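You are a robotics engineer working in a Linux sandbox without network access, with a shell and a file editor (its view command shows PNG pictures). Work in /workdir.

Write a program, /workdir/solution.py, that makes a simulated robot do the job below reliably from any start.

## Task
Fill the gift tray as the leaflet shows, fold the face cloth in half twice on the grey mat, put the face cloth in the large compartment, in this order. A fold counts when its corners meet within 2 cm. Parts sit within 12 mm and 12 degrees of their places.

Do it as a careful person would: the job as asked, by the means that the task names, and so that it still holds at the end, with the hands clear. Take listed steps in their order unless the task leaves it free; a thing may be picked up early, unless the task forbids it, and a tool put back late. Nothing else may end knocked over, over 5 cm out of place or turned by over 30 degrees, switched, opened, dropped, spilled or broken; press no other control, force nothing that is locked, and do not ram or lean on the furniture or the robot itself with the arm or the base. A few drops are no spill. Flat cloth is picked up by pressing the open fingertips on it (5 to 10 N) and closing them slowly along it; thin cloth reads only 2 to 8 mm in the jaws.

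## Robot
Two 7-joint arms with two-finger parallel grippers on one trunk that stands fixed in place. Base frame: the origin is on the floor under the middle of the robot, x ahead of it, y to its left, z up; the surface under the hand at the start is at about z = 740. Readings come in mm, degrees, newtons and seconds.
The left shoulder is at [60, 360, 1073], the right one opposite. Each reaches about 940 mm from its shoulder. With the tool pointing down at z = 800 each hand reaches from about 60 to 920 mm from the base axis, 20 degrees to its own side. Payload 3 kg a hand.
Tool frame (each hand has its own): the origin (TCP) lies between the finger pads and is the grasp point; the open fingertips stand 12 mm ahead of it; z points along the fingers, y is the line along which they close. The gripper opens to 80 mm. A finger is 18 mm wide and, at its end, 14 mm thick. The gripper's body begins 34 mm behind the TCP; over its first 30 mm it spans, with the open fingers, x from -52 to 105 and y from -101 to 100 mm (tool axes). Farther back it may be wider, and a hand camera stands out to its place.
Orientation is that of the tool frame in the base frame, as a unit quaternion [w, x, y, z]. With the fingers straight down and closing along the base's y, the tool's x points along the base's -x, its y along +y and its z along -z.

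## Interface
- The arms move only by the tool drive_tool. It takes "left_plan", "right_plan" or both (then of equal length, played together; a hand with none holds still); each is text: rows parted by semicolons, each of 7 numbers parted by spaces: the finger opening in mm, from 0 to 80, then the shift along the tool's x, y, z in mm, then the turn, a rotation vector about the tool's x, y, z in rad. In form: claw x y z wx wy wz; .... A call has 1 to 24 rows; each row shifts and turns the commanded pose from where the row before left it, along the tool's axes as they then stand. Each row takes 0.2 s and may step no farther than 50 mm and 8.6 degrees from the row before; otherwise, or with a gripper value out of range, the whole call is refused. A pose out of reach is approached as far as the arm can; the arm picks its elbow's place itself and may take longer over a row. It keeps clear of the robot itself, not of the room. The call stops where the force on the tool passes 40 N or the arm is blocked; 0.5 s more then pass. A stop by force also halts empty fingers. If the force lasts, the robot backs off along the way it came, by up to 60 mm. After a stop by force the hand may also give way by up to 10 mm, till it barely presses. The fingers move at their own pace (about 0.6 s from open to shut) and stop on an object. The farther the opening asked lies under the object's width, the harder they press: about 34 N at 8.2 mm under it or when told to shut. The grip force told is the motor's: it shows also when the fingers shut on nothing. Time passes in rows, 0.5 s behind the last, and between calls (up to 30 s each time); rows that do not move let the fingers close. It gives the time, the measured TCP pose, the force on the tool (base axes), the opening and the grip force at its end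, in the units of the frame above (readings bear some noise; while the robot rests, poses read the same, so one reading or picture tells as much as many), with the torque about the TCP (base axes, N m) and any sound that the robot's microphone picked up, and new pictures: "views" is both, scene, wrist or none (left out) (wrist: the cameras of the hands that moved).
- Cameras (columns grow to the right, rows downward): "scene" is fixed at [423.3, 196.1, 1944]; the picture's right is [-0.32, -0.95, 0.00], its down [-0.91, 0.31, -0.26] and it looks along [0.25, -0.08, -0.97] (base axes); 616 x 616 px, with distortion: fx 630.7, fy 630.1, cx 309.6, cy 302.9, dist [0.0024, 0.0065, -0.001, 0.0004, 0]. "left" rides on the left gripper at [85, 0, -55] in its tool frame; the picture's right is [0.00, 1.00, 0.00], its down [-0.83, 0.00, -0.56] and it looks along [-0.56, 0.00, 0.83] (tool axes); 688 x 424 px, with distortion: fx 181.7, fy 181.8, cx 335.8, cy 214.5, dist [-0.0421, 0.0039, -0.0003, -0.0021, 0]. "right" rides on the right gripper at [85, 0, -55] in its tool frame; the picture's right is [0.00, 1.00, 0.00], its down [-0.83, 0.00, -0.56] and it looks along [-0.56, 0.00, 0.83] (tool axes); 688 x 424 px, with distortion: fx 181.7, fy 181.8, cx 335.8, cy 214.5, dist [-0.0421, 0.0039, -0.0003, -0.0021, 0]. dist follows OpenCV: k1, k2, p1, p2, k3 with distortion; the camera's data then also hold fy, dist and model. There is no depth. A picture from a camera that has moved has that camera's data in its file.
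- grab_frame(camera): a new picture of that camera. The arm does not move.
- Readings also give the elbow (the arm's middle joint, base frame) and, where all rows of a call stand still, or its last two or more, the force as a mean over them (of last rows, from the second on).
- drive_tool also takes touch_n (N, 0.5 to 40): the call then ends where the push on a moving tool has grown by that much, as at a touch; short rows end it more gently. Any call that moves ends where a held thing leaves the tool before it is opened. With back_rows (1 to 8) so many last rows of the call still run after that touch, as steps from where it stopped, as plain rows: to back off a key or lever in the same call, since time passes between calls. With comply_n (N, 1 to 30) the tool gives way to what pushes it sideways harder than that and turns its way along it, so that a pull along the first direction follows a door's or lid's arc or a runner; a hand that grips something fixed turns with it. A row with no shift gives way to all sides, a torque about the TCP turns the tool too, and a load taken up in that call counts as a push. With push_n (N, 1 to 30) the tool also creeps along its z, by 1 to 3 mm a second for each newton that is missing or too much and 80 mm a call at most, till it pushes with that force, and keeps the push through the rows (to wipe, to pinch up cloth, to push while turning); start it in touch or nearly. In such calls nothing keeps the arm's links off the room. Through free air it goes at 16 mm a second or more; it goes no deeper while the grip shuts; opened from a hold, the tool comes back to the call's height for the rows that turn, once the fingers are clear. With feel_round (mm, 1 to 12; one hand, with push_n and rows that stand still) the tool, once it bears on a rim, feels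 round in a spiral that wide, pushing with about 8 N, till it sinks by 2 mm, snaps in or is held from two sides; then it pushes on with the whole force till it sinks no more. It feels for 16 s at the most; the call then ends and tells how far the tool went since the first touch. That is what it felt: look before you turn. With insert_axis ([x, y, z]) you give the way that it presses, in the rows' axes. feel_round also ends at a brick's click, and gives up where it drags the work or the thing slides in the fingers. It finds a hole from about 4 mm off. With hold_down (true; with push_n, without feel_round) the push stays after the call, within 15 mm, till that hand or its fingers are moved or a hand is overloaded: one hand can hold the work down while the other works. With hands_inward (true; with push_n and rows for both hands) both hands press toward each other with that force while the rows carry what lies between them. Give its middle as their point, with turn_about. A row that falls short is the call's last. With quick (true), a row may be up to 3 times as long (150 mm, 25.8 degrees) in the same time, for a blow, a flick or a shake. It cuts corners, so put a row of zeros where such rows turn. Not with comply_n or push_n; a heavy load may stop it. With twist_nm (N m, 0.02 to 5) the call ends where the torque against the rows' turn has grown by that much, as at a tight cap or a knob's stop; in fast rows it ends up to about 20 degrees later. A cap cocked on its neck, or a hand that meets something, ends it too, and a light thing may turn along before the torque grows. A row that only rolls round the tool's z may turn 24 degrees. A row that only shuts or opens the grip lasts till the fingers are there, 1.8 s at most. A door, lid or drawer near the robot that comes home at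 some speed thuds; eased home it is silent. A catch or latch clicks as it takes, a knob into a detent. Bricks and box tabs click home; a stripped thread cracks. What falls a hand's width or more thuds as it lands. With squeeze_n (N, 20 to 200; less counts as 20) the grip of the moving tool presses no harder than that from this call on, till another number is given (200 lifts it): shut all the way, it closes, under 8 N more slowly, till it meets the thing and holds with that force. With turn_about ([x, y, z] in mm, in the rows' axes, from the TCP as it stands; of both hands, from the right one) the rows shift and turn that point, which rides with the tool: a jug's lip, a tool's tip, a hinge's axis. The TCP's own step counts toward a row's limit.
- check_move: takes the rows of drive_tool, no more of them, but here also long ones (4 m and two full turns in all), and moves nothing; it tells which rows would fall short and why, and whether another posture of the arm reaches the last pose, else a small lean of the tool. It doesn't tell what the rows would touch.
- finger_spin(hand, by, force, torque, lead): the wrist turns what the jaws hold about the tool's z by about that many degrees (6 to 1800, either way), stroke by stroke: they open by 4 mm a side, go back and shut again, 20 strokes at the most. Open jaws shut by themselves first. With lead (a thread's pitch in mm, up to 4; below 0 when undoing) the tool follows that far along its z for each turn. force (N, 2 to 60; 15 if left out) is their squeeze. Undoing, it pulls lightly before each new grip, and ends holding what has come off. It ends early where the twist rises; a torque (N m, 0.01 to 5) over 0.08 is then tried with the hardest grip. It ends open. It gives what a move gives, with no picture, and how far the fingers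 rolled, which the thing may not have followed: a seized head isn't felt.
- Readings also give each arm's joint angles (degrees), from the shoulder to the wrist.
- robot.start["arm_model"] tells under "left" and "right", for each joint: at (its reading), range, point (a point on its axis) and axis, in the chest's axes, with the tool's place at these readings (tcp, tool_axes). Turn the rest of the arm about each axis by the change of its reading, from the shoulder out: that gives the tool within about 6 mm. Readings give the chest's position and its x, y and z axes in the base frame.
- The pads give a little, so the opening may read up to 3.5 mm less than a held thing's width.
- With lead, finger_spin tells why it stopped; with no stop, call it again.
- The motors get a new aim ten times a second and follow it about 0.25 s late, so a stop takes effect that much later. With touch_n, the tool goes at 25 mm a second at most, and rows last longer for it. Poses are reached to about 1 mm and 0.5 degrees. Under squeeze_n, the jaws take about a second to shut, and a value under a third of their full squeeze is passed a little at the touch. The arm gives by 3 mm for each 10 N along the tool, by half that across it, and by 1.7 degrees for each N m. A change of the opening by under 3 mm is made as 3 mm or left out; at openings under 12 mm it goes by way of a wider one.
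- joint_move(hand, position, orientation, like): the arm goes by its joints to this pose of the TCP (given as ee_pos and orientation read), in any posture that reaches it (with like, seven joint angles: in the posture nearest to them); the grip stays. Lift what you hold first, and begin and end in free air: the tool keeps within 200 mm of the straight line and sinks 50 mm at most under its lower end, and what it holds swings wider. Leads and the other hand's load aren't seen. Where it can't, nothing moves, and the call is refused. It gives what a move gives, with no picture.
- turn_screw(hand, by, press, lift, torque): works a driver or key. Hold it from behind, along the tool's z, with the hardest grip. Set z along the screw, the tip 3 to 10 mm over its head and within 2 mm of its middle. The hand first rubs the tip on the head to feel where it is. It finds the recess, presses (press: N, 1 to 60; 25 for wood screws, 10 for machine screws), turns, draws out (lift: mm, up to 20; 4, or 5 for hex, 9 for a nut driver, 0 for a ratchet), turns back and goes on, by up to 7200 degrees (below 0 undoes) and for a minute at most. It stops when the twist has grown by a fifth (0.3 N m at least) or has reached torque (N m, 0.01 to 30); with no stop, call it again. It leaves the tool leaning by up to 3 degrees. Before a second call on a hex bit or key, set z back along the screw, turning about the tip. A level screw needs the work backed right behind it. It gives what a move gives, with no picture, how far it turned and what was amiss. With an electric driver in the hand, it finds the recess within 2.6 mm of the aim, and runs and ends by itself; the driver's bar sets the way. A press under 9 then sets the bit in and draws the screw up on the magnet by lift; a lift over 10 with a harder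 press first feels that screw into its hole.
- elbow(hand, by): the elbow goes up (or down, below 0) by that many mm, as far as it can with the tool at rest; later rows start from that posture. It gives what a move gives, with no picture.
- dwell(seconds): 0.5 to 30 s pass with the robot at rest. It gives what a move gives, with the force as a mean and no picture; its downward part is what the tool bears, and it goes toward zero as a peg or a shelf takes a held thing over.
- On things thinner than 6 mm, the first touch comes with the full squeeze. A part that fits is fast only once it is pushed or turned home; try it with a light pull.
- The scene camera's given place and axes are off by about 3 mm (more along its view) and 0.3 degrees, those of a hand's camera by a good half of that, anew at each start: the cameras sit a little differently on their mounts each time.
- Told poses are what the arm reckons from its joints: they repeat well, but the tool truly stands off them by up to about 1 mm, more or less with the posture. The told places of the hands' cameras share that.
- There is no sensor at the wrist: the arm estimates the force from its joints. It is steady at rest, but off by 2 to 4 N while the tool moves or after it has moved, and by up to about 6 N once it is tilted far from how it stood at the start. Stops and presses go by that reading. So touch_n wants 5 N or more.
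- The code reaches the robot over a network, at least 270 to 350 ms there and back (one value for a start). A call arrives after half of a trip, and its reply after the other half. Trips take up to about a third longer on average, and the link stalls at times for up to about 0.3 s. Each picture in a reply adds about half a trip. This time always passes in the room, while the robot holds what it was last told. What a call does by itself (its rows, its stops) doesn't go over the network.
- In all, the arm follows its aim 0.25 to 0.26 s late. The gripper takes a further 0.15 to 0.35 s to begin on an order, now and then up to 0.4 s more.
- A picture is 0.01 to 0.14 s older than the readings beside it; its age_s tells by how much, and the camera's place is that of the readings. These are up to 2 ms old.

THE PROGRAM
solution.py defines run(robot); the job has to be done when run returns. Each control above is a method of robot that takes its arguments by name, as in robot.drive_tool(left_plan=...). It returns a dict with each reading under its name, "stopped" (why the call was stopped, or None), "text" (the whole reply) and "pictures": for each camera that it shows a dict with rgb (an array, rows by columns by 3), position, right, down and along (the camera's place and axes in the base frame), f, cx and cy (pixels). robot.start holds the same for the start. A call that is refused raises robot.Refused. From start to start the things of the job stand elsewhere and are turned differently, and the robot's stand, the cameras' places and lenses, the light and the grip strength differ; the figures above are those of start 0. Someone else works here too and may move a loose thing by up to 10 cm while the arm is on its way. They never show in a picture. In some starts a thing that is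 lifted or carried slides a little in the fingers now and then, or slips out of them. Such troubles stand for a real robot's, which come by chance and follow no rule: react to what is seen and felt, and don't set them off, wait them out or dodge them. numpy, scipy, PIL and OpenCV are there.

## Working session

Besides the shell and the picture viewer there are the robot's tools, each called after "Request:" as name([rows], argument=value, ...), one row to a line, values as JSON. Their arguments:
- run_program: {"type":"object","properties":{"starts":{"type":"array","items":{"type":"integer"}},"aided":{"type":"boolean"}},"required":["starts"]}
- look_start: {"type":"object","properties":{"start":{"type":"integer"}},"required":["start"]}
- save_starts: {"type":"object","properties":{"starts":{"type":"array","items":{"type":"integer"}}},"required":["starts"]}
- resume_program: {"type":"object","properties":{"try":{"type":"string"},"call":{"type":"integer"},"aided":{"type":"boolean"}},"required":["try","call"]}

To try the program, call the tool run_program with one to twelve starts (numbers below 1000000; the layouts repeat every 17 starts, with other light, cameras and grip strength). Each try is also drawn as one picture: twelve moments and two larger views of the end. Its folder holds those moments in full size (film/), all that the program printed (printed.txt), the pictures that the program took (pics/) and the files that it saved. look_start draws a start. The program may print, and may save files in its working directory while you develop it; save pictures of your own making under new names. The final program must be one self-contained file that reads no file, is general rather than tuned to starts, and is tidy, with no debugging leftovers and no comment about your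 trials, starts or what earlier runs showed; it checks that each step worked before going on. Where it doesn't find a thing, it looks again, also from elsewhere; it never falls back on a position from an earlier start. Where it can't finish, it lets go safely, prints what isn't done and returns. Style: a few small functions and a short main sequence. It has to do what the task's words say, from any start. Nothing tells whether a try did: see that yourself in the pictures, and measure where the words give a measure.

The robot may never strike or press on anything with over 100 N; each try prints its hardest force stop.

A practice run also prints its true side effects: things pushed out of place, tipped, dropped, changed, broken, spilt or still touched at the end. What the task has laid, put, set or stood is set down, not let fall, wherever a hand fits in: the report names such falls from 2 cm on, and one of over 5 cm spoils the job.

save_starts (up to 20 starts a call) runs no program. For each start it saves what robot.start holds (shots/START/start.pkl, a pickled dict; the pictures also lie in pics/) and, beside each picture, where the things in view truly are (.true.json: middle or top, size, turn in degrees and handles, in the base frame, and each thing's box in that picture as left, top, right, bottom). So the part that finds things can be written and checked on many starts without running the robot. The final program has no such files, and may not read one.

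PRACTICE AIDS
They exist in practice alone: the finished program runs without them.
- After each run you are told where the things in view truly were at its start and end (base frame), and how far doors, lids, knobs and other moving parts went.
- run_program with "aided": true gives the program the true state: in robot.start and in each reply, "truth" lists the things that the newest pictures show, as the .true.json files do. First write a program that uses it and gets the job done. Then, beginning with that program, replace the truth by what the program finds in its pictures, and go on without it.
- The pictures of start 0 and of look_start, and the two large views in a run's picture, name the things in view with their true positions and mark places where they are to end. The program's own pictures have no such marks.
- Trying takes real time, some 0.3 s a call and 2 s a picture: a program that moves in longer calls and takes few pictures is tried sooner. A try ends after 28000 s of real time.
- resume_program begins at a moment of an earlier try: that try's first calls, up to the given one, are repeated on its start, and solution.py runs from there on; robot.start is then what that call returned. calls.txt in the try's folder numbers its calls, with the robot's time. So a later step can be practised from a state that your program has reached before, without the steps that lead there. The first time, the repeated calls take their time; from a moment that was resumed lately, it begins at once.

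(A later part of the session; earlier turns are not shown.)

```bash
cd /workdir && cat src/b_find.py
```

```text
# ---------------------------------------------------------------- finding rigid things

def prism(length, width, radius, heights):
    """Points on the edges of a box with rounded upright corners."""
    arcs = [(np.sign(d) * (vec(length, width) / 2 - radius) + radius * d)
            for d in map(towards, np.arange(11.25, 360, 22.5))]
    return np.array([vec(p, z) for p in arcs for z in heights])


# hull: the coloured body; cap: a white piece that may hide some of it; seat: its place in the tray.
Thing = namedtuple("Thing", "name colour size hull cap seat", defaults=(None, None))
MAT = Thing("grey mat", "grey", vec(370, 380, 2), prism(370, 380, 0, [1]))
TRAY = Thing("gift tray", "brown", vec(288, 194, 28), prism(288, 194, 0, [-14, 14]))
DISH = Thing("soap dish", "blue", vec(96, 58, 24), np.r_[prism(96, 58, 7, [12]), prism(93, 55, 7, [-11])],
             seat=vec(94, 20.5, 4))
SOAP = Thing("gift soap", "pink", vec(72, 42, 24),
             np.r_[prism(72, 42, 4, [-9, 9]), prism(67, 37, 2, [-12, 12])], seat=vec(94, 20.5, 20))
BALM = Thing("lip balm", "yellow", vec(21, 21, 60), prism(20, 20, 10, [-30, 8]),
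             cap=prism(21, 21, 10.5, [8, 30]), seat=vec(94, -65.5, 22))


def tilt(pose):
    return np.degrees(np.arccos(np.clip(pose.rot.apply(UP)[2], -1, 1)))


def yaw_of(pose):
    return heading(pose.rot.apply([1, 0, 0]))


def placed(pose, points):
    return pose.pos + pose.rot.apply(points)


def foot(thing, pose):
    return placed(pose, thing.hull)[:, 2].min()


def outside(points, corners):
    """Distance of points from the convex hull of corners, below zero within it."""
    hull = corners[cv2.convexHull(np.float32(corners), returnPoints=False)[:, 0]]
    edges = np.roll(hull, -1, axis=0) - hull
    hull, edges = hull[norm(edges) > 1e-3], edges[norm(edges) > 1e-3]
    normals = edges[:, ::-1] * [1, -1] / norm(edges)[:, None]
    return np.max(points @ normals.T - np.sum(hull * normals, axis=1), axis=1)


def off_silhouette(view, thing, pose, pixels):
    """Distance of pixels from the coloured silhouette that the thing has in this pose."""
    gap = outside(pixels, view.pixels(placed(pose, thing.hull)))
    if thing.cap is not None and pose.rot.inv().apply(view.eye - pose.pos)[2] > thing.cap[:, 2].min():
        gap = np.maximum(gap, -outside(pixels, view.pixels(placed(pose, thing.cap))))
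    return gap


Blob = namedtuple("Blob", "view middle outline filled")


def blobs(view, thing):
    """Patches of the thing's colour that have about its size and lie within reach."""
    found = []
    for contour in cv2.findContours(view.mask(thing.colour), cv2.RETR_EXTERNAL, cv2.CHAIN_APPROX_NONE)[0]:
        outline, z = contour[:, 0].astype(float), TABLE + thing.size.min() / 2
        middle, sides, _ = cv2.minAreaRect(np.float32(view.ground(outline, z)[:, :2]))
        outline = outline[view.inside(outline)]
        fits = min(sides) > 0.35 * min(thing.size[:2]) and max(sides) < 1.3 * norm(thing.size) + 20
        if fits and len(outline) > 12 and 380 < middle[0] < 1000 and abs(middle[1]) < 650:
            filled = cv2.drawContours(np.zeros(view.hsv.shape[:2], np.uint8), [contour], 0, 1, -1)
            found.append(Blob(view, vec(middle, z), outline[::1 + len(outline) // 90], filled))
    return found


def overlap(blob, thing, pose, blur):
    """How well a blob and the silhouette, grown by blur, cover each other, from 0 to 1."""
    corners = np.r_[blob.outline, blob.view.pixels(placed(pose, thing.hull))]
    axes = np.linspace(corners.min(0) - 1, corners.max(0) + 1, 40).round().T
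    pixels = np.stack(np.meshgrid(*axes), -1).reshape(-1, 2)
    pixels = pixels[blob.view.inside(pixels)].astype(int)
    model = off_silhouette(blob.view, thing, pose, pixels) < blur
    seen = blob.filled[pixels[:, 1], pixels[:, 0]] > 0
    return np.sum(model & seen) / max(np.sum(model | seen), 1)


def fit(group, thing, guess, free):
    """Score and pose near guess that explain the blobs; free picks from x, y, z and the turns."""
    def pose_of(values):
        change = np.zeros(6)
        change[free] = values[:-1]
        return Pose(guess.pos + change[:3], Rot.from_rotvec(change[3:], degrees=True) * guess.rot)

    def errors(values):
        pose, blur = pose_of(values), values[-1]
        gaps = [off_silhouette(b.view, thing, pose, b.outline) + 0.5 - blur for b in group]
        return vec(*gaps, blur + blur ** 3 / 4, 0.01 * values, [min(0, foot(thing, pose) - TABLE)] * 40)

    values = np.zeros(len(free) + 1)
    for loss in ("soft_l1", "cauchy"):
        values = least_squares(errors, values, loss=loss, x_scale=10, ftol=1e-3, max_nfev=20).x
    pose, blur = pose_of(values), np.clip(values[-1], -1.5, 1.5)
    rests = -4 < foot(thing, pose) - TABLE < 65
    return rests * np.mean([overlap(blob, thing, pose, blur) for blob in group]), pose


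def best(scored):
    return max(scored, key=lambda pair: pair[0], default=(-np.inf, None))


def explain(group, thing, floor):
    """Score and pose of the thing, upright on the floor unless another pose fits clearly better."""
    middle = np.mean([blob.middle for blob in group], axis=0)
    stand = vec(middle[:2], floor + thing.size[2] / 2)
    score, pose = best(fit(group, thing, Pose(stand, turn("z", yaw)), [0, 1, 5]) for yaw in (0, 60, -60))
    if thing.seat is not None and len(group) > 1:
        fallen = [Pose(middle, turn("xz", [90, yaw])) for yaw in range(0, 360, 72) if score < 0.85]
        other = best(fit(group, thing, guess, list(range(6))) for guess in [pose] + fallen)
        if thing is not BALM and tilt(other[1]) > 90:
            other = other[0], Pose(other[1].pos, other[1].rot * turn("x", 180))
        differs = tilt(other[1]) > 6 or other[1].pos[2] > stand[2] + 3
        if differs and 1 - other[0] < 0.7 * (1 - score) - 0.02:
            return other
    return score, pose


def locate(views, thing, near=None, floor=TABLE):
    """The pose of the thing that best explains the views, or None."""
    seen = [blobs(view, thing) for view in views]
    tried, results = [], []
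    for seed in sum(seen, []):
        if near is not None and norm((seed.middle - near)[:2]) > 130:
            continue
        if all(norm(seed.middle - other) > 20 for other in tried):
            tried.append(seed.middle)
            group = [min(found, key=lambda b: norm(b.middle - seed.middle)) for found in seen if found]
            group = [blob for blob in group if norm(blob.middle - seed.middle) < 70]
            score, pose = explain(group, thing, floor)
            results.append((score - 0.2 * (1 - len(group) / len(views)), pose))
    score, pose = best(results)
    return pose if score > 0.6 else None
```

```bash
cd /workdir && cat src/c_parts.py
```

```text
def survey(bot, hand, round_=0):
    """Two views of this hand's side of the table, from other places in each round."""
    x, shift = ((560, 0), (660, 40), (500, -60))[round_ % 3]
    bot.park(*set(SIDE) - {hand})
    views = []
    for y in (330, 170):
        bot.travel({hand: (vec(x, SIDE[hand] * (y + shift), 1040), down(0, (5, 0)), 80)})
        views.append(bot.look(hand))
    return views


def close_views(bot, hand, target):
    """Two views from just above; the right hand's face each other, which cancels its camera's offset."""
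    out = unit((target - shoulder(hand))[:2])
    bot.park(*set(SIDE) - {hand})
    views = []
    for yaw in sorted(heading(out) + np.array((-50, 130) if hand == "right" else (35, -45)),
                      key=lambda yaw: abs(yaw - angles(hand, bot.rot(hand))[0])):
        for lean in range(0, 60, 10):
            pos = vec(target[:2] - out * (TRAVEL - target[2]) * np.tan(np.radians(lean)), TRAVEL)
            rot = down(yaw, out * lean)
            if spare_reach(hand, pos, rot) > 15:
                break
        bot.travel({hand: (pos, rot, 80)})
        views.append(bot.look(hand))
    return views


def find_fixture(bot, thing):
    """Pose of the mat or the tray, its x pointing away from the robot, and the views it was seen in."""
    for round_ in range(3):
        views = survey(bot, "right", round_)
        pose = locate(views, thing)
        if pose:
            return Pose(pose.pos, turn("z", wrap(yaw_of(pose), 180))), views
    raise Failed(f"the {thing.name} was not found")


def grid(xs, ys):
    return np.stack(np.meshgrid(xs, ys, indexing="ij"), -1)


def raised(points, z):
    return np.insert(np.asarray(points, float), 2, z, axis=-1)


def seat(tray, part):
    return Pose(placed(tray, part.seat), tray.rot * turn("z", 90))


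def ring_shift(view, tray):
    """How far the balm's ring lies from where this pose of the tray has it; None if it is not seen."""
    steps = np.arange(-34, 34.1, 0.25)
    cells = grid(steps, steps)
    pixels = view.pixels(raised(seat(tray, BALM).pos[:2] + cells, TABLE + 22))
    image = cv2.remap(view.rgb[..., 1], np.float32(pixels), None, cv2.INTER_LINEAR)
    radius = norm(cells[48:-48, 48:-48])
    match = cv2.matchTemplate(image, np.float32((radius > 12.5) & (radius < 18.5)), cv2.TM_CCOEFF_NORMED,
                              mask=np.uint8(radius < 22))
    match = np.nan_to_num(match, posinf=0)
    print("match", match.max())
    return vec(cells[88:-88, 88:-88].reshape(-1, 2)[match.argmax()], 0) if match.max() > 0.5 else None


def find_tray(bot):
    tray, views = find_fixture(bot, TRAY)
    shifts = [ring_shift(view, tray) for view in close_views(bot, "right", seat(tray, BALM).pos)]
    if any(shift is None for shift in shifts) or norm(shifts[0] - shifts[1]) > 14:
        raise Failed("the ring of the gift tray was not seen")
    return Pose(tray.pos + np.mean(shifts, axis=0), tray.rot), views


# ---------------------------------------------------------------- gripping parts

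def obstacles(views, mat, tray, part, pose):
    """Points on the leaflets at the back, the tray's walls and all coloured things but the part."""
    cells = grid(np.arange(400, 1050, 5), np.arange(-550, 700, 5)).reshape(-1, 2)
    x, y = (cells - mat.pos[:2]).T
    points = [raised(cells, TABLE + (x - 195) * 1.37)[(x > 195) & ((abs(y + 95) < 230) | (y > 470))][::3]]
    x, y, _ = tray.rot.inv().apply(raised(cells, 0) - tray.pos).T
    walls = (abs(x) < 145) & (abs(y) < 98) & ((abs(x) > 138) | (abs(y) > 91) | (abs(x - 47) < 4))
    points.append(raised(cells[walls], TABLE + TRAY.size[2]))
    cells = cells[outside(cells, placed(pose, part.hull)[:, :2]) > 12]
    masks = [cv2.dilate(sum(map(view.mask, ("blue", "pink", "yellow", "green"))), None) for view in views]
    for z in TABLE + np.arange(8, 65, 7):
        votes = np.array([view.sample(mask, raised(cells, z)) for view, mask in zip(views, masks)])
        cells = cells[(np.sum(votes > 0, axis=0) > 1) & (np.sum(votes == 0, axis=0) == 0)]
        points.append(raised(cells, z))
    balm = part is not BALM and locate(views, BALM)
    return np.vstack(points + ([placed(balm, np.r_[BALM.hull, BALM.cap])] if balm else []))


def clearance(points, grip, opening):
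    """Least distance of the fingers, the hand and its camera from these points and from the table."""
    gap = opening / 2
    boxes = np.array([[(-9, gap, -10), (9, gap + 15, 12)], [(-11, gap, -34), (11, gap + 27, -10)],
                      [(-30, 0, -230), (30, 101, -34)], [(-52, 0, -230), (102, 25, -40)]])
    local = grip.rot.inv().apply(points - grip.pos)
    local[:, 1] = abs(local[:, 1])
    beyond = np.maximum(boxes[:, :1] - local, local - boxes[:, 1:]).max(axis=2)
    corners = np.array([corner for box in boxes[1:] for corner in product(*box.T)])
    return min(beyond.min(initial=99), placed(grip, corners)[:, 2].min() - TABLE + 8)


def grips(part, pose):
    """(cost, tool pose, opening) of the ways to take a part across its width."""
    along = pose.rot.apply(UP if part is BALM else [1, 0, 0])
    standing = abs(along[2]) > 0.85
    across = heading(along) if part is BALM else heading(pose.rot.apply([0, 1, 0])) - 90
    yaws = range(0, 360, 15) if part is BALM and tilt(pose) < 5 else (across, across + 180)
    shifts = [12] if part is BALM else [np.sign(along[2]) * 26] if standing else (0, 12, -12, 24, -24)
    for yaw, lean, shift, room in product(yaws, range(-50, 51, 10), shifts, (20, 12)):
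        pos = pose.pos + along * shift + UP * (0 if standing else 6)
        cost = abs(lean) / 10 + abs(shift) / 12 + (room < 20) * 5
        yield cost, Pose(pos, down(yaw, towards(yaw) * lean)), part.size[1] + room


def righted(part, pose, grip):
    """The tool's pose that stands the gripped part upright with its foot at the origin."""
    closing, top = grip.rot.apply([0, 1, 0]), pose.rot.apply(UP)
    swing = Rot.from_rotvec(closing * np.arctan2(np.cross(top, UP) @ closing, top[2]))
    return Pose(swing.apply(grip.pos - pose.pos) + UP * part.size[2] / 2, swing * grip.rot)


def choose_grip(hand, part, pose, points):
    points = points[norm((points - pose.pos)[:, :2]) < 170]
    scored = []
    for cost, grip, opening in grips(part, pose):
        end = righted(part, pose, grip)
        if spare_reach(hand, *grip) > 3 and norm(angles(hand, end.rot)[1:]) < 53:
            room = min(clearance(points, grip, opening), 12,
                       clearance(points[:0], Pose(end.pos + UP * MAT_TOP, end.rot), opening))
            twist = angles(hand, grip.rot)[0] - heading(grip.pos - shoulder(hand)) + 20 * SIDE[hand]
            scored.append((room - cost - (twist / 90) ** 2, (grip, opening)))
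    if not scored:
        raise Failed(f"the {part.name} is out of reach")
    return best(scored)[1]


def route(points, mat, part, pose, grip, goal, lifts):
    """Way points from the grip to above the goal, as low and as short as the things around allow."""
    def room(pos):
        near = points[norm((points - pos)[:, :2]) < 140] - pos + grip.pos
        beside = np.max(abs(pose.rot.inv().apply(near - pose.pos)) - part.size / 2, axis=1)
        return min(clearance(near, grip, part.size[1]), beside.min(initial=99))

    start, goal = grip.pos[:2], goal[:2]
    vias = mat.pos[:2] + grid(np.arange(-150, 151, 50), np.arange(-300, 301, 60)).reshape(-1, 2)
    vias = [(start + goal) / 2] + sorted(vias, key=lambda via: norm(via - start) + norm(via - goal))[:40]
    for lift in lifts:
        for via in vias:
            way = raised([start, via, goal], grip.pos[2] + lift)
            enough = np.clip(room(way[0]) - 1, 2, 10)
            if all(room(pos) > enough for pos in np.linspace(way[:-1], way[1:], 14).reshape(-1, 3)):
                return way
    return raised([start, start - vec(60, 0), goal], TRAVEL)


def free_spot(points, mat):
    """A clear place on the mat that both arms reach."""
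    spots = raised(mat.pos[:2] + grid(np.arange(-140, 60, 10), np.arange(-130, 131, 10)).reshape(-1, 2), MAT_TOP)
    reach = np.min([spare_reach(hand, spots, down()) for hand in SIDE], axis=0)
    room = cKDTree(points[:, :2]).query(spots[:, :2])[0]
    return spots[np.argmax(np.minimum(room, 100) + 3 * np.minimum(reach, 40) + 0.2 * spots[:, 0])]


def pick(bot, hand, part, pose, grip, opening, width):
    """Take the part, if it still lies where it was seen, and check the hold."""
    bot.travel({hand: (vec(grip.pos[:2], TRAVEL), grip.rot, opening)})
    if not any(overlap(blob, part, pose, 0) > (0.45 if part is BALM else 0.7) for blob in blobs(bot.look(hand), part)):
        raise Failed(f"the {part.name} has moved")
    bot.move(hand, grip.pos + UP * 36, step=25)
    bot.move(hand, grip.pos, step=4, touch_n=8)
    if norm(bot.pos(hand) - grip.pos) > 9:
        raise Failed(f"the hand did not get to the {part.name}")
    bot.move(hand, opening=0, still=2)
    if not max(width - 6, 1) < bot.width(hand) < width + 5:
        raise Failed(f"the {part.name} is not in the fingers")


def carry(bot, hand, way, rot):
    bot.reach({hand: [(way[0],), (way[1],), (way[2], rot)]}, step=25)
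    if bot.width(hand) < 1:
        raise Failed("the part slipped out of the fingers")


def set_down(bot, hand, pos, gap):
    """Lower what is held, slowly over the last gap, until it bears. Returns the height left."""
    if bot.pos(hand)[2] > pos[2] + gap + 10:
        bot.move(hand, pos + UP * gap, step=15)
    bot.move(hand, pos - UP * 4, step=2.5, touch_n=6)
    return bot.pos(hand)[2] - pos[2]


def let_go(bot, hand, room=14):
    bot.move(hand, opening=min(80, max(bot.width(hand) + room, bot.grip[hand])), still=1)
    bot.move(hand, vec(bot.pos(hand)[:2], max(bot.pos(hand)[2], TRAVEL)), step=25)


def free_hands(bot):
    """Put down whatever is still held and raise the hands."""
    for hand in SIDE:
        if bot.grip[hand] == 0 and bot.width(hand) > 1:
            bot.move(hand, vec(bot.pos(hand)[:2], TABLE + 18), step=5, touch_n=6)
        if bot.grip[hand] == 0 or bot.pos(hand)[2] < TRAVEL - 10:
            let_go(bot, hand)


def bring_to_mat(bot, hand, part, pose, points, mat):
    """Stand the part upright where the right hand can take it."""
    grip, opening = choose_grip(hand, part, pose, points)
    spot, end = free_spot(points, mat), righted(part, pose, grip)
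    way = route(points, mat, part, pose, grip, spot + end.pos, (16, 40, 78) if tilt(pose) < 10 else (90,))
    pick(bot, hand, part, pose, grip, opening, part.size[1])
    carry(bot, hand, way, end.rot)
    set_down(bot, hand, spot + end.pos, 20)
    let_go(bot, hand)
    return spot


# ---------------------------------------------------------------- filling the tray

def hold(part, pose, aside=0):
    """The tool's pose for putting a part in: no finger fits beside the dish, so it goes by an end wall."""
    if part is DISH:
        return Pose(placed(pose, vec(46 + aside, 0, 9.5)), pose.rot * down(-90))
    return Pose(placed(pose, vec(0, 0, 10)), pose.rot * down())


def hang(view, part, pose):
    """How far the held part has slid down from this pose."""
    score, seen = best(fit([blob], part, pose, [2]) for blob in blobs(view, part))
    return pose.pos[2] - seen.pos[2] if score > 0.6 else 0


def insert(bot, part, tray):
    """Lower the held part into its seat; False if the tray has moved or the part does not go in."""
    hand, goal = "right", seat(tray, part)
    end, view = hold(part, goal), bot.look(hand)
    shift = ring_shift(view, tray)
    if shift is None or norm(shift) > 8:
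        return False
    target = end.pos + UP * hang(view, part, Pose(goal.pos + bot.pos(hand) - end.pos, goal.rot))
    bot.reach({hand: [(vec(target[:2], bot.pos(hand)[2]), end.rot)]}, step=15)
    if set_down(bot, hand, target, 24) > 2.5:
        bot.move(hand, push_n=10, feel_round=4, still=8)
        print(bot.state["text"][:200])
    return bot.pos(hand)[2] < target[2] + (9 if part is BALM else 18)


def put_in_tray(bot, part, pose, points, mat, tray):
    hand, goal = "right", seat(tray, part)
    pose = Pose(pose.pos, turn("z", 90 if part is BALM else wrap(yaw_of(pose) - 120, 180) + 120))
    opening, width = (20, 4) if part is DISH else (part.size[1] + 22, part.size[1])
    grip, end = hold(part, pose, opening / 2 - 3), hold(part, goal)
    way = route(points, mat, part, pose, grip, placed(end, vec(-30, 0, 0)), (56, 78))
    pick(bot, hand, part, pose, grip, opening, width)
    carry(bot, hand, way, end.rot)
    if not insert(bot, part, tray):
        bot.reach({hand: [(vec(bot.pos(hand)[:2], way[2][2]),)]}, step=15)
        carry(bot, hand, way[::-1], grip.rot)
        raise Failed(f"the {part.name} did not go in")
    let_go(bot, hand, 10)
    return goal.pos


def seated(part, pose, tray):
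    goal = seat(tray, part)
    turned = 0 if part is BALM else abs(wrap(yaw_of(pose) - yaw_of(goal), 180))
    return norm(pose.pos - goal.pos) < 8 and turned < 7 and tilt(pose) < 10


def floor_under(pos, part, mat, tray):
    goal = seat(tray, part).pos
    if norm((pos - goal)[:2]) < 20:
        return goal[2] - part.size[2] / 2
    for base, thing, z in ((tray, TRAY, TABLE + 6), (mat, MAT, MAT_TOP)):
        if outside(pos[None, :2], placed(base, thing.hull)[:, :2]) < 0:
            return z
    return TABLE


def search(bot, part, round_):
    for hand in SIDE:
        views = survey(bot, hand, round_)
        pose = locate(views, part)
        if pose:
            return pose.pos, views
    raise Failed(f"the {part.name} was not found")


def fill(bot, part, mat):
    """Bring one part to its place in the tray, by way of the mat, as no one arm reaches both."""
    tray = near = None
    for attempt in range(14):
        try:
            if near is None:
                tray, right_views = find_tray(bot)
                near, views = search(bot, part, attempt)
            hand = "right" if spare_reach("right", near, down()) > 25 and near[1] < mat.pos[1] + 150 else "left"
            close = close_views(bot, hand, near)
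            pose = locate(close, part, near, floor_under(near, part, mat, tray))
            if not pose:
                raise Failed(f"the {part.name} is not where it was expected")
            if seated(part, pose, tray):
                return
            points = obstacles(close + (right_views if hand == "right" else views), mat, tray, part, pose)
            room = np.min(norm((points - pose.pos)[:, :2]))
            if hand == "right" and tilt(pose) < 5 and foot(part, pose) < TABLE + 5 and room > 55:
                near = put_in_tray(bot, part, pose, points, mat, tray)
            else:
                near = bring_to_mat(bot, hand, part, pose, points, mat)
        except Failed as reason:
            print(f"Looking again: {reason}")
            free_hands(bot)
            near = None
    raise Failed(f"the {part.name} is not in its place")
```

```bash
cd /workdir && cat dev/hook.py dev/m_parts.py dev/off.py dev/util.py; ls runs
```

```text
# ---------------- dev hook
import time as _time, pickle as _pickle
_T0 = _time.time(); TRUTH = {}; _LAST = {}; BOT = []
np.set_printoptions(precision=1, suppress=True, linewidth=250)
def _note(s):
    for x in s.get("truth") or []:
        TRUTH[x["name"].replace(" stick", "")] = x
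    out = []
    for n in ("soap dish", "gift soap", "lip balm", "gift tray"):
        if n in TRUTH:
            t = TRUTH[n]; v = (t["centre"], t["yaw"], t["tilt"])
            if _LAST.get(n) != v: out.append("%s %s" % (n, str(v).replace(".0", "")))
            _LAST[n] = v
    t = TRUTH.get("face cloth")
    if t and "own_corners" in t:
        v = np.array(t["own_corners"]).astype(int)
        if "c" not in _LAST or abs(v - _LAST["c"]).max() > 2:
            out.append("cloth %s %s %s" % (str(v.tolist()).replace(" ", ""), t["lies_open"], t["top_z"])); _LAST["c"] = v
    return " ".join(out)
class _Spy:
    def __init__(s, r):
        s.r = r; s.start = r.start; s.Refused = r.Refused; s.n = 0; print(_note(r.start))
    def grab_frame(s, **k):
        x = s.r.grab_frame(**k); s.n += 1; print(" #%d look %s %s" % (s.n, k["camera"], _note(x))); return x
    def __getattr__(s, name):
        def call(**k):
            x = getattr(s.r, name)(**k); s.n += 1
            hs = [h for h in SIDE if h + "_plan" in k or k.get("hand") == h]
            if "left_ee_pos" in x:
                print(" #%d t%.0f r%.0f" % (s.n, x["clock"], _time.time() - _T0), *["%s%s a%s F%s w%.1f" % (h[0], vec(x[h + "_ee_pos"]), angles(h, Rot.from_quat(np.roll(x[h + "_orientation"], -1))).round().astype(int), vec(x[h + "_contact_force"]).round().astype(int), x[h + "_grip_width"]) for h in hs], (x["stopped"] or "")[:90], _note(x))
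            return x
        return call
def _wrap(name, show):
    if name in globals():
        f = globals()[name]
        def g(*a, **k):
            t = _time.process_time(); r = f(*a, **k); print("  >", name, show(r, *a), "(%.1fs)" % (_time.process_time() - t)); return r
        globals()[name] = g
def _loc(p, views, th, *a):
    t = TRUTH.get(th.name)
    if p is None: return th.name + " None"
    return "%s %s yaw %.0f tilt %.0f" % (th.name, p.pos, yaw_of(p), tilt(p)) + (" ERR %s %.1f" % (p.pos - t.get("centre", t.get("top")), wrap(yaw_of(p) - t["yaw"], 90)) if t else "")
_wrap("locate", _loc)
#_wrap("explain", lambda r, g, *a: "%.2f n%d" % (r[0], len(g)))
_wrap("choose_grip", lambda r, h, part, pose, pts: "%s %s op %s clear %.0f" % (r[0].pos, angles(h, r[0].rot), r[1], clearance(pts, *r)))
_run = run
def run(robot):
    import contextlib, traceback
    with open("log.txt", "w", buffering=1) as f, contextlib.redirect_stdout(f):
        try: _run(_Spy(robot))
        except Exception: print("CRASH", traceback.format_exc()[-600:])
    print("".join(l[:130].rstrip() + "\n" for l in open("log.txt") if l[0].isupper()) + "REAL %.0f" % (_time.time() - _T0))
_wrap("ring_shift", lambda r, v, tray: "%s ERR %s" % (r, tray.pos + r - TRUTH["gift tray"]["centre"] if TRUTH and r is not None else ""))
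_wrap("route", lambda r, *a: str(r.round().tolist()))
_wrap("hang", lambda r, *a: "%.1f" % r)
_wrap("set_down", lambda r, *a: "%.1f" % r)
def run(robot):
    bot = Bot(robot)
    mat, _ = find_fixture(bot, MAT)
    for part in (DISH, SOAP, BALM):
        fill(bot, part, mat)
    for hand, other in (("right", "left"), ("left", "right")):
        bot.park(other)
        bot.travel({hand: (vec(mat.pos[0] + 30, mat.pos[1] + SIDE[hand] * 70, 960), down(0, (-5, 0)), 80)})
        bot.look(hand)
import sys,time,glob; sys.path.insert(0,'/workdir/dev')
from util import load, json, montage, loadpic
exec(''.join(open(f).read() for f in sorted(glob.glob('/workdir/src/*.py'))))
np.set_printoptions(precision=1,suppress=True,linewidth=200)
def rundir(run): return glob.glob('/workdir/runs/%s'%run)[0]
def white(pic):
    band = cv2.blur(pic["rgb"], (5, 5))[100:CLEAR_ROWS].reshape(-1, 3)
    return np.mean(band[band.min(1) >= np.percentile(band.min(1), 70)], axis=0)
def view(run,n):
    f=glob.glob(rundir(run)+'/pics/%03d_[lr]*.png'%n)[0]; cam=f.split('_')[-1]
    first=sorted(glob.glob(rundir(run)+'/pics/*_'+cam))[1]
    return View(loadpic(f),white(loadpic(first)))
def show(v): return (np.clip(v.rgb*.65,0,1)*255).astype(np.uint8)
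import pickle, glob, sys, json
import numpy as np, cv2
from PIL import Image
def load(f): return pickle.load(open(f,'rb'))
def montage(ims, cols, out, scale=1.0):
    ims=[np.asarray(i)[..., :3] if np.asarray(i).ndim==3 else np.dstack([np.asarray(i)]*3) for i in ims]
    h=max(i.shape[0] for i in ims); w=max(i.shape[1] for i in ims)
    rows=(len(ims)+cols-1)//cols
    M=np.zeros((rows*h,cols*w,3),np.uint8)
    for k,i in enumerate(ims): M[k//cols*h:k//cols*h+i.shape[0], k%cols*w:k%cols*w+i.shape[1]]=i
    if scale!=1: M=cv2.resize(M,None,fx=scale,fy=scale,interpolation=cv2.INTER_AREA if scale<1 else cv2.INTER_CUBIC)
    Image.fromarray(M).save(out)
def loadpic(f):
    f=f[:-4] if f.endswith('.png') else f
    p=json.load(open(f+'.json')); p={k:(np.array(v) if isinstance(v,list) else v) for k,v in p.items()}
    p['rgb']=np.array(Image.open(f+'.png').convert('RGB')); return p
def project(pic, pts):
    d=np.asarray(pts,float)-pic['position']
    z=d@pic['along']; zz=np.maximum(z,1e-3)
    x=d@pic['right']/zz; y=d@pic['down']/zz
    k1,k2,p1,p2,k3=pic['dist']; r=x*x+y*y
    g=1+r*(k1+r*(k2+r*k3))
    u=pic['f']*(x*g+2*p1*x*y+p2*(r+2*x*x))+pic['cx']; v=pic['fy']*(y*g+p1*(r+2*y*y)+2*p2*x*y)+pic['cy']
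    bad=(z<1)|(r>12)
    return np.stack([np.where(bad,-1e4,u),np.where(bad,-1e4,v)],-1)
def top(pic, c, half, z, mm=1.0, grid=50):
    n=int(2*half/mm)
    xs=c[0]+half-mm*np.arange(n); ys=c[1]+half-mm*np.arange(n)
    X,Y=np.meshgrid(xs,ys,indexing='ij')
    uv=project(pic,np.stack([X,Y,np.full_like(X,z)],-1)).astype(np.float32)
    im=cv2.remap(pic['rgb'],uv[...,0],uv[...,1],cv2.INTER_CUBIC)
    if grid:
        for x in np.arange(np.ceil((c[0]-half)/grid)*grid,c[0]+half,grid):
            for y in np.arange(np.ceil((c[1]-half)/grid)*grid,c[1]+half,grid):
                cv2.drawMarker(im,(int(round((c[1]+half-y)/mm)),int(round((c[0]+half-x)/mm))),(255,255,0),cv2.MARKER_CROSS,4,1)
    return im
002_start0
003_start12
004_start12
005_start12
006_start12
007_start12
008_start12
009_start12
010_start12
011_start12
012_start12
013_start12
014_start12
015_start12
016_start12
017_start0
017_start7
018_start0
018_start15
018_start16
018_start3
018_start4
018_start6
018_start7
018_start9
```

```bash
cd /workdir && cut -c1-200 runs/018_start4/log.txt | head -220; ls runs/018_start4
```

```text
soap dish ([788, 217, 752], -8, 0) gift soap ([633, 234, 752], 96, 0) lip balm ([593, 310, 770], 96, 0) gift tray ([675, -325, 754], -90, 0) cloth [[795,73,748],[708,30,745],[721,-113,745],[853,44,747
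 #1 t2 r2 l[ 520.   330.  1020.5] a[0 0 0] F[-2 -2  0] w80.2  
 #2 t3 r3 r[ 559.6 -330.  1040.3] a[0 5 0] F[0 1 0] w80.2  
 #3 look right 
 #4 t6 r7 r[ 560.1 -170.2 1039. ] a[0 5 0] F[1 0 1] w80.2  
 #5 look right 
  > locate grey mat [712.6 -12.6 741. ] yaw 90 tilt 0 ERR [ 7.6 -2.6 -1. ] 0.2 (0.1s)
 #6 t9 r12 r[ 559.7 -330.6 1039.8] a[0 5 0] F[ 0  1 -1] w80.2  
 #7 look right 
 #8 t12 r17 r[ 561.  -169.6 1040.2] a[0 5 0] F[1 0 0] w80.2  
 #9 look right 
  > locate gift tray [ 677.4 -324.6  754. ] yaw 0 tilt 0 ERR [2.4 0.4 0. ] 0.3 (0.1s)
 #10 t15 r23 r[ 771.9 -389.7  850.7] a[-52   0   0] F[0 0 0] w80.2  
 #11 look right 
 #12 t21 r30 r[ 772.5 -389.7  851.4] a[107   0   0] F[1 0 0] w80.2  
 #13 t23 r33 r[ 772.5 -389.6  850.7] a[128   0   0] F[-1  0  0] w80.2  
 #14 look right 
match 0.8280203
  > ring_shift [-1.5 -1.5  0. ] ERR [ 0.9 -1.1  0. ] (0.0s)
match 0.8098835
  > ring_shift [-4.5 -2.5  0. ] ERR [-2.1 -2.1  0. ] (0.0s)
 #15 t28 r40 r[ 519.7 -330.4 1020.5] a[0 0 0] F[ 0  1 -1] w80.2  
 #16 t30 r42 l[ 560.   329.6 1040. ] a[0 5 0] F[-2  0  2] w80.2  
 #17 look left 
 #18 t33 r46 l[ 559.6  169.8 1040.5] a[0 5 0] F[-2  0  0] w80.2  
 #19 look left 
  > locate soap dish [785.4 217.8 752. ] yaw -8 tilt 0 ERR [-2.6  0.8  0. ] -0.4 (0.2s)
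 #20 t36 r51 l[785.2 218.6 850.2] a[24  0  0] F[-1  0  1] w80.2  
 #21 look left 
 #22 t40 r57 l[785.6 216.9 850.5] a[-56   0   0] F[0 1 2] w80.2  
 #23 look left 
  > locate soap dish [786.6 217.4 752. ] yaw -8 tilt 0 ERR [-1.4  0.4  0. ] -0.0 (0.1s)
  > locate lip balm [592.3 310.7 770. ] yaw -47 tilt 0 ERR [-0.7  0.7  0. ] 36.5 (0.1s)
  > choose_grip [786.6 217.4 758. ] [-8.  0. -0.] op 78.0 clear 12 (0.1s)
  > route [[787.0, 217.0, 798.0], [613.0, 107.0, 798.0], [613.0, -123.0, 798.0]] (0.2s)
 #24 t44 r63 l[786.5 217.9 850.1] a[-8  0  0] F[-2  0  0] w80.2  
 #25 look left 
 #26 t46 r68 l[786.6 216.9 794.6] a[-8  0  0] F[-2 -2  2] w80.2  
 #27 t49 r70 l[785.9 216.7 756.3] a[-8  0  0] F[-1  0  3] w80.2  
 #28 t51 r73 l[785.9 216.9 756.5] a[-8  0  0] F[-1  1  2] w57.8  soap dish ([787, 216, 752], -8, 0)
 #29 t56 r86 l[ 614.8 -122.6  797.6] a[-8  0  0] F[-3  1  0] w57.8  soap dish ([616, -123, 793], -8, 0)
 #30 t57 r90 l[ 611.9 -123.4  780.9] a[-8  0  0] F[-2  0  2] w57.8  soap dish ([613, -124, 776], -8, 0)
 #31 t60 r97 l[ 613.1 -122.6  758.6] a[-8  0  0] F[0 1 2] w57.8 stopped in row 10 (left hand): the force on the tool changed by as much as was asked; the  soap dish ([614, -123, 754], -8, 0)
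  > set_down -1.4 (0.0s)
 #32 t62 r100 l[ 613.  -122.7  758.6] a[-8  0  0] F[-1  0  2] w71.8  
 #33 t64 r102 l[ 612.7 -122.   849.3] a[-8  0  0] F[0 1 0] w71.8  
 #34 t67 r106 l[ 520.7  329.8 1021. ] a[0 0 0] F[0 0 2] w77.9  
 #35 t70 r110 r[ 611.6 -122.9  849.2] a[-27   0   0] F[0 1 1] w80.2  
 #36 look right 
 #37 t76 r118 r[ 612.5 -122.8  850.3] a[133   0   0] F[0 0 0] w80.2  
 #38 t78 r121 r[ 612.2 -123.1  850.3] a[153   0   0] F[0 1 0] w80.2  
 #39 look right 
  > locate soap dish [ 614.9 -123.7  754. ] yaw -9 tilt 0 ERR [ 0.9 -0.7  0. ] -1.4 (0.1s)
  > locate lip balm [592.  311.1 770. ] yaw 33 tilt 0 ERR [-1.   1.1  0. ] 27.4 (0.6s)
  > route [[563.0, -115.0, 820.0], [680.0, -187.0, 820.0], [798.0, -259.0, 820.0]] (0.0s)
 #40 t83 r129 r[ 562.4 -114.6  850.3] a[81  0  0] F[2 1 0] w20.1  
 #41 look right 
 #42 t84 r133 r[ 562.6 -115.2  800.3] a[81  0  0] F[0 1 2] w20.1  
 #43 t88 r137 r[ 563.1 -115.5  766.2] a[81  0  0] F[0 0 1] w20.1 stopped in row 10 (right hand): the force on the tool changed by as much as was asked; the 
 #44 t90 r141 r[ 562.7 -114.8  766.8] a[81  0  0] F[2 0 2] w3.4  soap dish ([608, -123, 754], -9, 0)
 #45 t95 r152 r[ 797.7 -260.5  817.6] a[0 0 0] F[-1  1 -2] w3.4  soap dish ([797, -306, 805], -90, 0)
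 #46 look right 
match 0.83883595
  > ring_shift [ 2.  -0.5  0. ] ERR [ 1.4 -2.1  0. ] (0.0s)
  > hang 0.0 (0.0s)
 #47 t96 r159 r[ 768.4 -258.8  817.9] a[0 0 0] F[ 1  0 -2] w3.4  soap dish ([767, -305, 805], -90, 0)
 #48 t98 r162 r[ 767.7 -259.9  791.5] a[0 0 0] F[1 0 0] w3.4  soap dish ([766, -306, 778], -90, 0)
 #49 t101 r168 r[ 767.9 -260.   771. ] a[0 0 0] F[0 1 1] w3.4 stopped in row 12 (right hand): the force on the tool changed by as much as was asked; the soap dish ([766, -306, 758], -90, 0)
  > set_down 3.5 (0.0s)
 #50 t118 r209 r[ 767.2 -259.5  770.7] a[0 0 0] F[2 2 7] w3.4  soap dish ([766, -305, 758], -90, 0) gift tray ([673, -323, 754], -90, 0)
clock: 118.4
left_ee_pos: [520.8, 329.3, 1020.8]
left_orientation: [-0.001, 0.003, 1.0, 0.003]
left_contact_force: [-1.0, 0.8, 2.4]
left_mean force: [-0.77, 0.47, 1.32]
left_torque: [0.08, -0.28, 0.01
 #51 t120 r214 r[ 767.4 -258.7  770.6] a[0 0 0] F[0 4 1] w13.3  
 #52 t122 r216 r[ 765.9 -260.5  845.3] a[0 0 0] F[ 0  1 -1] w13.7  
 #53 t125 r220 r[ 768.8 -304.5  850.3] a[-45   0   0] F[0 2 0] w79.8  
 #54 look right 
 #55 t131 r229 r[ 769.1 -305.4  849.9] a[114   0   0] F[0 1 0] w79.8  
 #56 t132 r231 r[ 769.  -304.9  849.9] a[135   0   0] F[0 0 1] w79.8  
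 #57 look right 
  > locate soap dish [ 766.9 -305.6  758. ] yaw 89 tilt 0 ERR [ 0.9 -0.6  0. ] -0.9 (0.2s)
 #58 t138 r242 r[ 559.2 -330.1 1039.2] a[0 5 0] F[0 0 0] w79.8  
 #59 look right 
 #60 t141 r246 r[ 559.6 -169.4 1040.3] a[0 5 0] F[-1  0  0] w79.8  
 #61 look right 
  > locate gift tray [ 675.4 -323.1  754. ] yaw -0 tilt 0 ERR [ 2.4 -0.1  0. ] -0.1 (0.1s)
 #62 t145 r254 r[ 768.5 -389.2  848.4] a[-52   0   0] F[0 1 1] w79.8  
 #63 look right 
 #64 t151 r263 r[ 768.7 -389.2  850.4] a[107   0   0] F[0 1 1] w79.8  
 #65 t153 r266 r[ 768.2 -389.1  850.5] a[127   0   0] F[0 1 1] w79.8  
 #66 look right 
match 0.8289602
  > ring_shift [-1.2 -1.8  0. ] ERR [ 1.2 -1.9  0. ] (0.0s)
match 0.85121375
  > ring_shift [-4.  -2.2  0. ] ERR [-1.6 -2.4  0. ] (0.0s)
 #67 t158 r275 r[ 521.2 -331.2 1021. ] a[0 0 0] F[1 2 0] w79.8  
 #68 t160 r277 l[ 559.6  330.8 1039.8] a[0 5 0] F[-2  0  2] w77.9  
 #69 look left 
 #70 t162 r283 l[ 560.3  169.4 1039.3] a[0 5 0] F[-1  0  0] w77.9  
 #71 look left 
  > locate gift soap [631.5 234.7 752. ] yaw 96 tilt 0 ERR [-1.5  0.7  0. ] -0.0 (0.1s)
 #72 t166 r289 l[631.3 234.9 850.1] a[22  0  0] F[0 1 1] w77.9  
 #73 look left 
 #74 t170 r296 l[631.9 234.9 850.4] a[-57   0   0] F[0 0 1] w77.9  
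 #75 look left 
  > locate gift soap [632.5 234.4 752. ] yaw 95 tilt 0 ERR [-0.5  0.4  0. ] -0.5 (0.1s)
  > locate lip balm [592.  310.9 770. ] yaw 2 tilt 0 ERR [-1.   0.9  0. ] -4.0 (0.8s)
  > choose_grip [632.5 234.4 758. ] [95.5 -0.   0. ] op 62.0 clear 18 (0.2s)
  > route [[633.0, 234.0, 798.0], [633.0, 176.0, 798.0], [633.0, 117.0, 798.0]] (0.4s)
 #76 t178 r310 l[631.2 234.9 850.6] a[96  0  0] F[ 0 -1  1] w60.8  
 #77 look left 
 #78 t180 r314 l[632.8 234.6 793.5] a[96  0  0] F[1 1 4] w60.8  
 #79 t183 r319 l[632.8 234.2 758.7] a[96  0  0] F[ 0 -1  2] w60.8  
 #80 t185 r322 l[633.  234.2 759. ] a[96  0  0] F[ 0 -1  2] w41.4  
 #81 t188 r327 l[632.5 117.6 798.3] a[95  0  0] F[-2  1  0] w41.4  gift soap ([632, 118, 791], 96, 0)
 #82 t189 r329 l[631.8 117.7 779.8] a[95  0  0] F[ 1 -1  0] w41.4  gift soap ([632, 117, 773], 96, 0)
 #83 t192 r334 l[632.9 117.5 761. ] a[95  0  0] F[-1  0  3] w41.4 stopped in row 10 (left hand): the force on the tool changed by as much as was asked; the  gift soap ([633, 117, 754], 96, 0)
  > set_down 1.0 (0.0s)
 #84 t193 r338 l[633.  117.5 761. ] a[95  0  0] F[-1  0  3] w55.5  
 #85 t195 r340 l[632.2 117.3 849.5] a[95  0  0] F[ 0 -1  0] w55.5  
 #86 t199 r346 l[ 521.1  329.8 1020.9] a[0 0 0] F[-2 -1  0] w78.7  
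 #87 t203 r351 r[632.2 116.6 849.4] a[-10   0   0] F[-1  1  0] w79.8  
 #88 look right 
 #89 t209 r361 r[632.6 117.2 849.9] a[149   0   0] F[0 0 0] w79.8  
 #90 t211 r364 r[632.4 117.2 850.4] a[170   0   0] F[0 0 0] w79.8  
 #91 look right 
  > locate gift soap [633.9 116.8 754. ] yaw 95 tilt 0 ERR [ 0.9 -0.2  0. ] -0.6 (0.2s)
  > locate lip balm [592.9 311.3 770. ] yaw 56 tilt 0 ERR [-0.1  1.3  0. ] -39.9 (2.1s)
  > route [[634.0, 117.0, 842.0], [700.0, -79.0, 842.0], [767.0, -275.0, 842.0]] (0.4s)
 #92 t218 r377 r[633.8 116.6 850.1] a[95  0  0] F[0 0 1] w63.1  
 #93 look right 
 #94 t220 r383 r[634.2 117.  800.5] a[95  0  0] F[0 0 0] w63.1  
 #95 t223 r386 r[633.9 117.1 763.1] a[95  0  0] F[0 1 2] w63.1  
 #96 t225 r389 r[634.  117.2 763.2] a[95  0  0] F[0 1 2] w41.4  gift soap ([634, 117, 754], 96, 0)
 #97 t230 r400 r[ 767.8 -273.9  841.9] a[90  0  0] F[0 2 1] w41.4  gift soap ([768, -274, 832], 91, 0)
 #98 look right gift soap ([769, -275, 832], 91, 0)
match 0.4791357
  > ring_shift None ERR  (0.0s)
 #99 t231 r405 r[ 768.2 -274.6  841.7] a[90  0  0] F[0 2 1] w41.4  
 #100 t236 r415 r[635.  117.3 842.1] a[95  0  0] F[ 1 -1  0] w41.4  gift soap ([635, 117, 833], 95, 0)
Looking again: the gift soap did not go in
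 #101 t240 r425 r[635.6 117.4 763.3] a[95  0  0] F[0 1 2] w41.4 stopped in row 17 (right hand): the force on the tool changed by as much as was asked; the gift soap ([636, 118, 754], 95, 0)
 #102 t242 r428 r[635.6 117.4 763.3] a[95  0  0] F[0 1 2] w55.5  gift soap ([635, 118, 754], 96, 0)
 #103 t244 r431 r[635.1 117.4 850. ] a[95  0  0] F[1 1 1] w55.5  
 #104 t248 r436 r[ 560.7 -329.5 1040. ] a[0 5 0] F[0 1 0] w78.7  
 #105 look right 
 #106 t250 r441 r[ 559.  -169.4 1040. ] a[0 5 0] F[0 1 0] w78.7  
 #107 look right 
  > locate gift tray [ 675.6 -323.1  754. ] yaw -0 tilt 0 ERR [ 2.6 -0.1  0. ] -0.1 (0.2s)
 #108 t254 r448 r[ 768.9 -388.9  848.2] a[-52   0   0] F[1 2 0] w78.7  
 #109 look right 
 #110 t260 r458 r[ 769.4 -388.5  850.3] a[107   0   0] F[0 1 0] w78.7  
 #111 t262 r461 r[ 769.3 -388.5  850.3] a[128   0   0] F[0 1 0] w78.7  
 #112 look right 
match 0.8318247
  > ring_shift [-1.2 -1.8  0. ] ERR [ 1.3 -1.9  0. ] (0.0s)
match 0.8153181
  > ring_shift [-4.2 -3.   0. ] ERR [-1.7 -3.1  0. ] (0.0s)
 #113 t268 r470 r[ 519.4 -330.5 1018.2] a[0 0 0] F[1 0 0] w78.7  
 #114 t269 r472 l[ 500.   270.2 1039.5] a[0 5 0] F[-1  0  0] w78.7  
 #115 look left 
 #116 t272 r477 l[ 499.8  109.7 1040.4] a[0 5 0] F[0 0 2] w78.7  
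 #117 look left 
  > locate gift soap [635.8 118.2 752. ] yaw 96 tilt 0 ERR [ 0.8  0.2 -2. ] 0.3 (0.1s)
 #118 t275 r482 l[ 521.   330.2 1019.8] a[0 0 0] F[ 0 -2  0] w78.7  
 #119 t279 r488 r[636.2 117.8 850.8] a[-10   0   0] F[0 0 1] w78.7  
 #120 look right 
 #121 t285 r497 r[636.7 117.5 850.4] a[149   0   0] F[-1  1  0] w78.7  
 #122 t286 r500 r[636.2 118.2 851.6] a[170   0   0] F[2 1 0] w78.7  
 #123 look right 
  > locate gift soap [636.5 117.3 754. ] yaw 95 tilt 0 ERR [ 1.5 -0.7  0. ] -0.8 (0.1s)
  > locate lip balm [593.5 311.9 770. ] yaw -56 tilt 0 ERR [0.5 1.9 0. ] 27.7 (1.8s)
  > route [[637.0, 117.0, 842.0], [702.0, -79.0, 842.0], [767.0, -275.0, 842.0]] (0.4s)
 #124 t293 r512 r[636.6 116.8 850.1] a[95  0  0] F[0 1 0] w65.7  
 #125 look right 
 #126 t295 r517 r[636.8 117.4 799.8] a[96  0  0] F[0 1 2] w65.7  
 #127 t298 r521 r[637.1 117.1 763.3] a[96  0  0] F[-1  0  2] w65.7  
 #128 t300 r524 r[636.9 117.2 763.5] a[96  0  0] F[0 0 2] w41.4  gift soap ([637, 118, 754], 96, 0)
 #129 t305 r535 r[ 765.4 -275.5  841.9] a[90  0  0] F[1 1 0] w41.4  gift soap ([766, -275, 832], 90, 0)
 #130 look right gift soap ([766, -275, 833], 90, 0)
match 0.5219175
  > ring_shift [-1.   0.5  0. ] ERR [-1.2 -2.   0. ] (0.0s)
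  > hang 0.0 (0.0s)
 #131 t307 r541 r[ 766.8 -304.9  841.9] a[90  0  1] F[ 0  3 -1] w41.4  gift soap ([767, -304, 832], 90, 1)
 #132 t308 r544 r[ 766.7 -306.1  808. ] a[90  0  0] F[1 1 0] w41.4  gift soap ([767, -305, 799], 90, 1)
 #133 t312 r551 r[ 767.4 -303.9  783.8] a[90  0  0] F[0 1 2] w41.4 stopped in row 12 (right hand): the force on the tool changed by as much as was asked; the gift soap ([768, -303, 774], 90, 0)
  > set_down -0.2 (0.0s)
 #134 t313 r555 r[ 767.4 -304.   783.7] a[90  0  0] F[0 1 2] w51.7  
 #135 t315 r557 r[ 766.9 -304.4  850.1] a[90  0  0] F[0 1 0] w51.7  
 #136 t317 r561 r[ 766.9 -304.7  850.1] a[135   0   0] F[1 1 1] w80.2  
 #137 look right 
 #138 t324 r570 r[ 766.9 -304.9  849.6] a[-25   0   0] F[0 1 1] w80.2  
 #139 t325 r572 r[ 767.  -305.2  850.4] a[-46   0   0] F[1 1 0] w80.2  
 #140 look right 
  > locate gift soap [ 769.5 -303.8  774. ] yaw 89 tilt 0 ERR [ 1.5 -0.8  0. ] -0.7 (1.0s)
 #141 t329 r580 r[ 560.  -329.7 1039.5] a[0 5 0] F[1 1 1] w80.2  
 #142 look right 
 #143 t332 r587 r[ 559.2 -169.2 1040.2] a[0 5 0] F[1 0 0] w80.2  
 #144 look right 
  > locate gift tray [ 675.5 -322.9  754. ] yaw -0 tilt 0 ERR [2.5 0.1 0. ] -0.1 (0.2s)
 #145 t336 r593 r[ 770.6 -389.3  851.2] a[-52   0   0] F[0 1 0] w80.2  
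 #146 look right 
 #147 t342 r602 r[ 769.7 -388.3  850.8] a[107   0   0] F[2 1 1] w80.2  
 #148 t344 r604 r[ 769.9 -388.2  851.1] a[128   0   0] F[0 0 0] w80.2  
 #149 look right 
match 0.84459287
  > ring_shift [-1.2 -2.2  0. ] ERR [ 1.2 -2.1  0. ] (0.0s)
match 0.8108497
  > ring_shift [-4.  -3.2  0. ] ERR [-1.5 -3.1  0. ] (0.0s)
 #150 t350 r612 r[ 519.8 -329.2 1019.6] a[0 0 0] F[1 0 1] w80.2  
 #151 t351 r615 l[ 559.6  330.4 1040.4] a[0 5 0] F[0 0 1] w78.7  
 #152 look left 
 #153 t354 r619 l[ 560.9  169.6 1039.9] a[0 5 0] F[-1  0  2] w78.7  
 #154 look left 
  > locate lip balm [592.  310.7 770. ] yaw 3 tilt 0 ERR [-1.   0.7  0. ] -3.5 (0.5s)
 #155 t358 r626 l[591.3 311.3 849.8] a[30  0  0] F[-1 -2  0] w78.7  
 #156 look left 
calls.txt
film
film.png
log.txt
pics
printed.txt
solution.py
```

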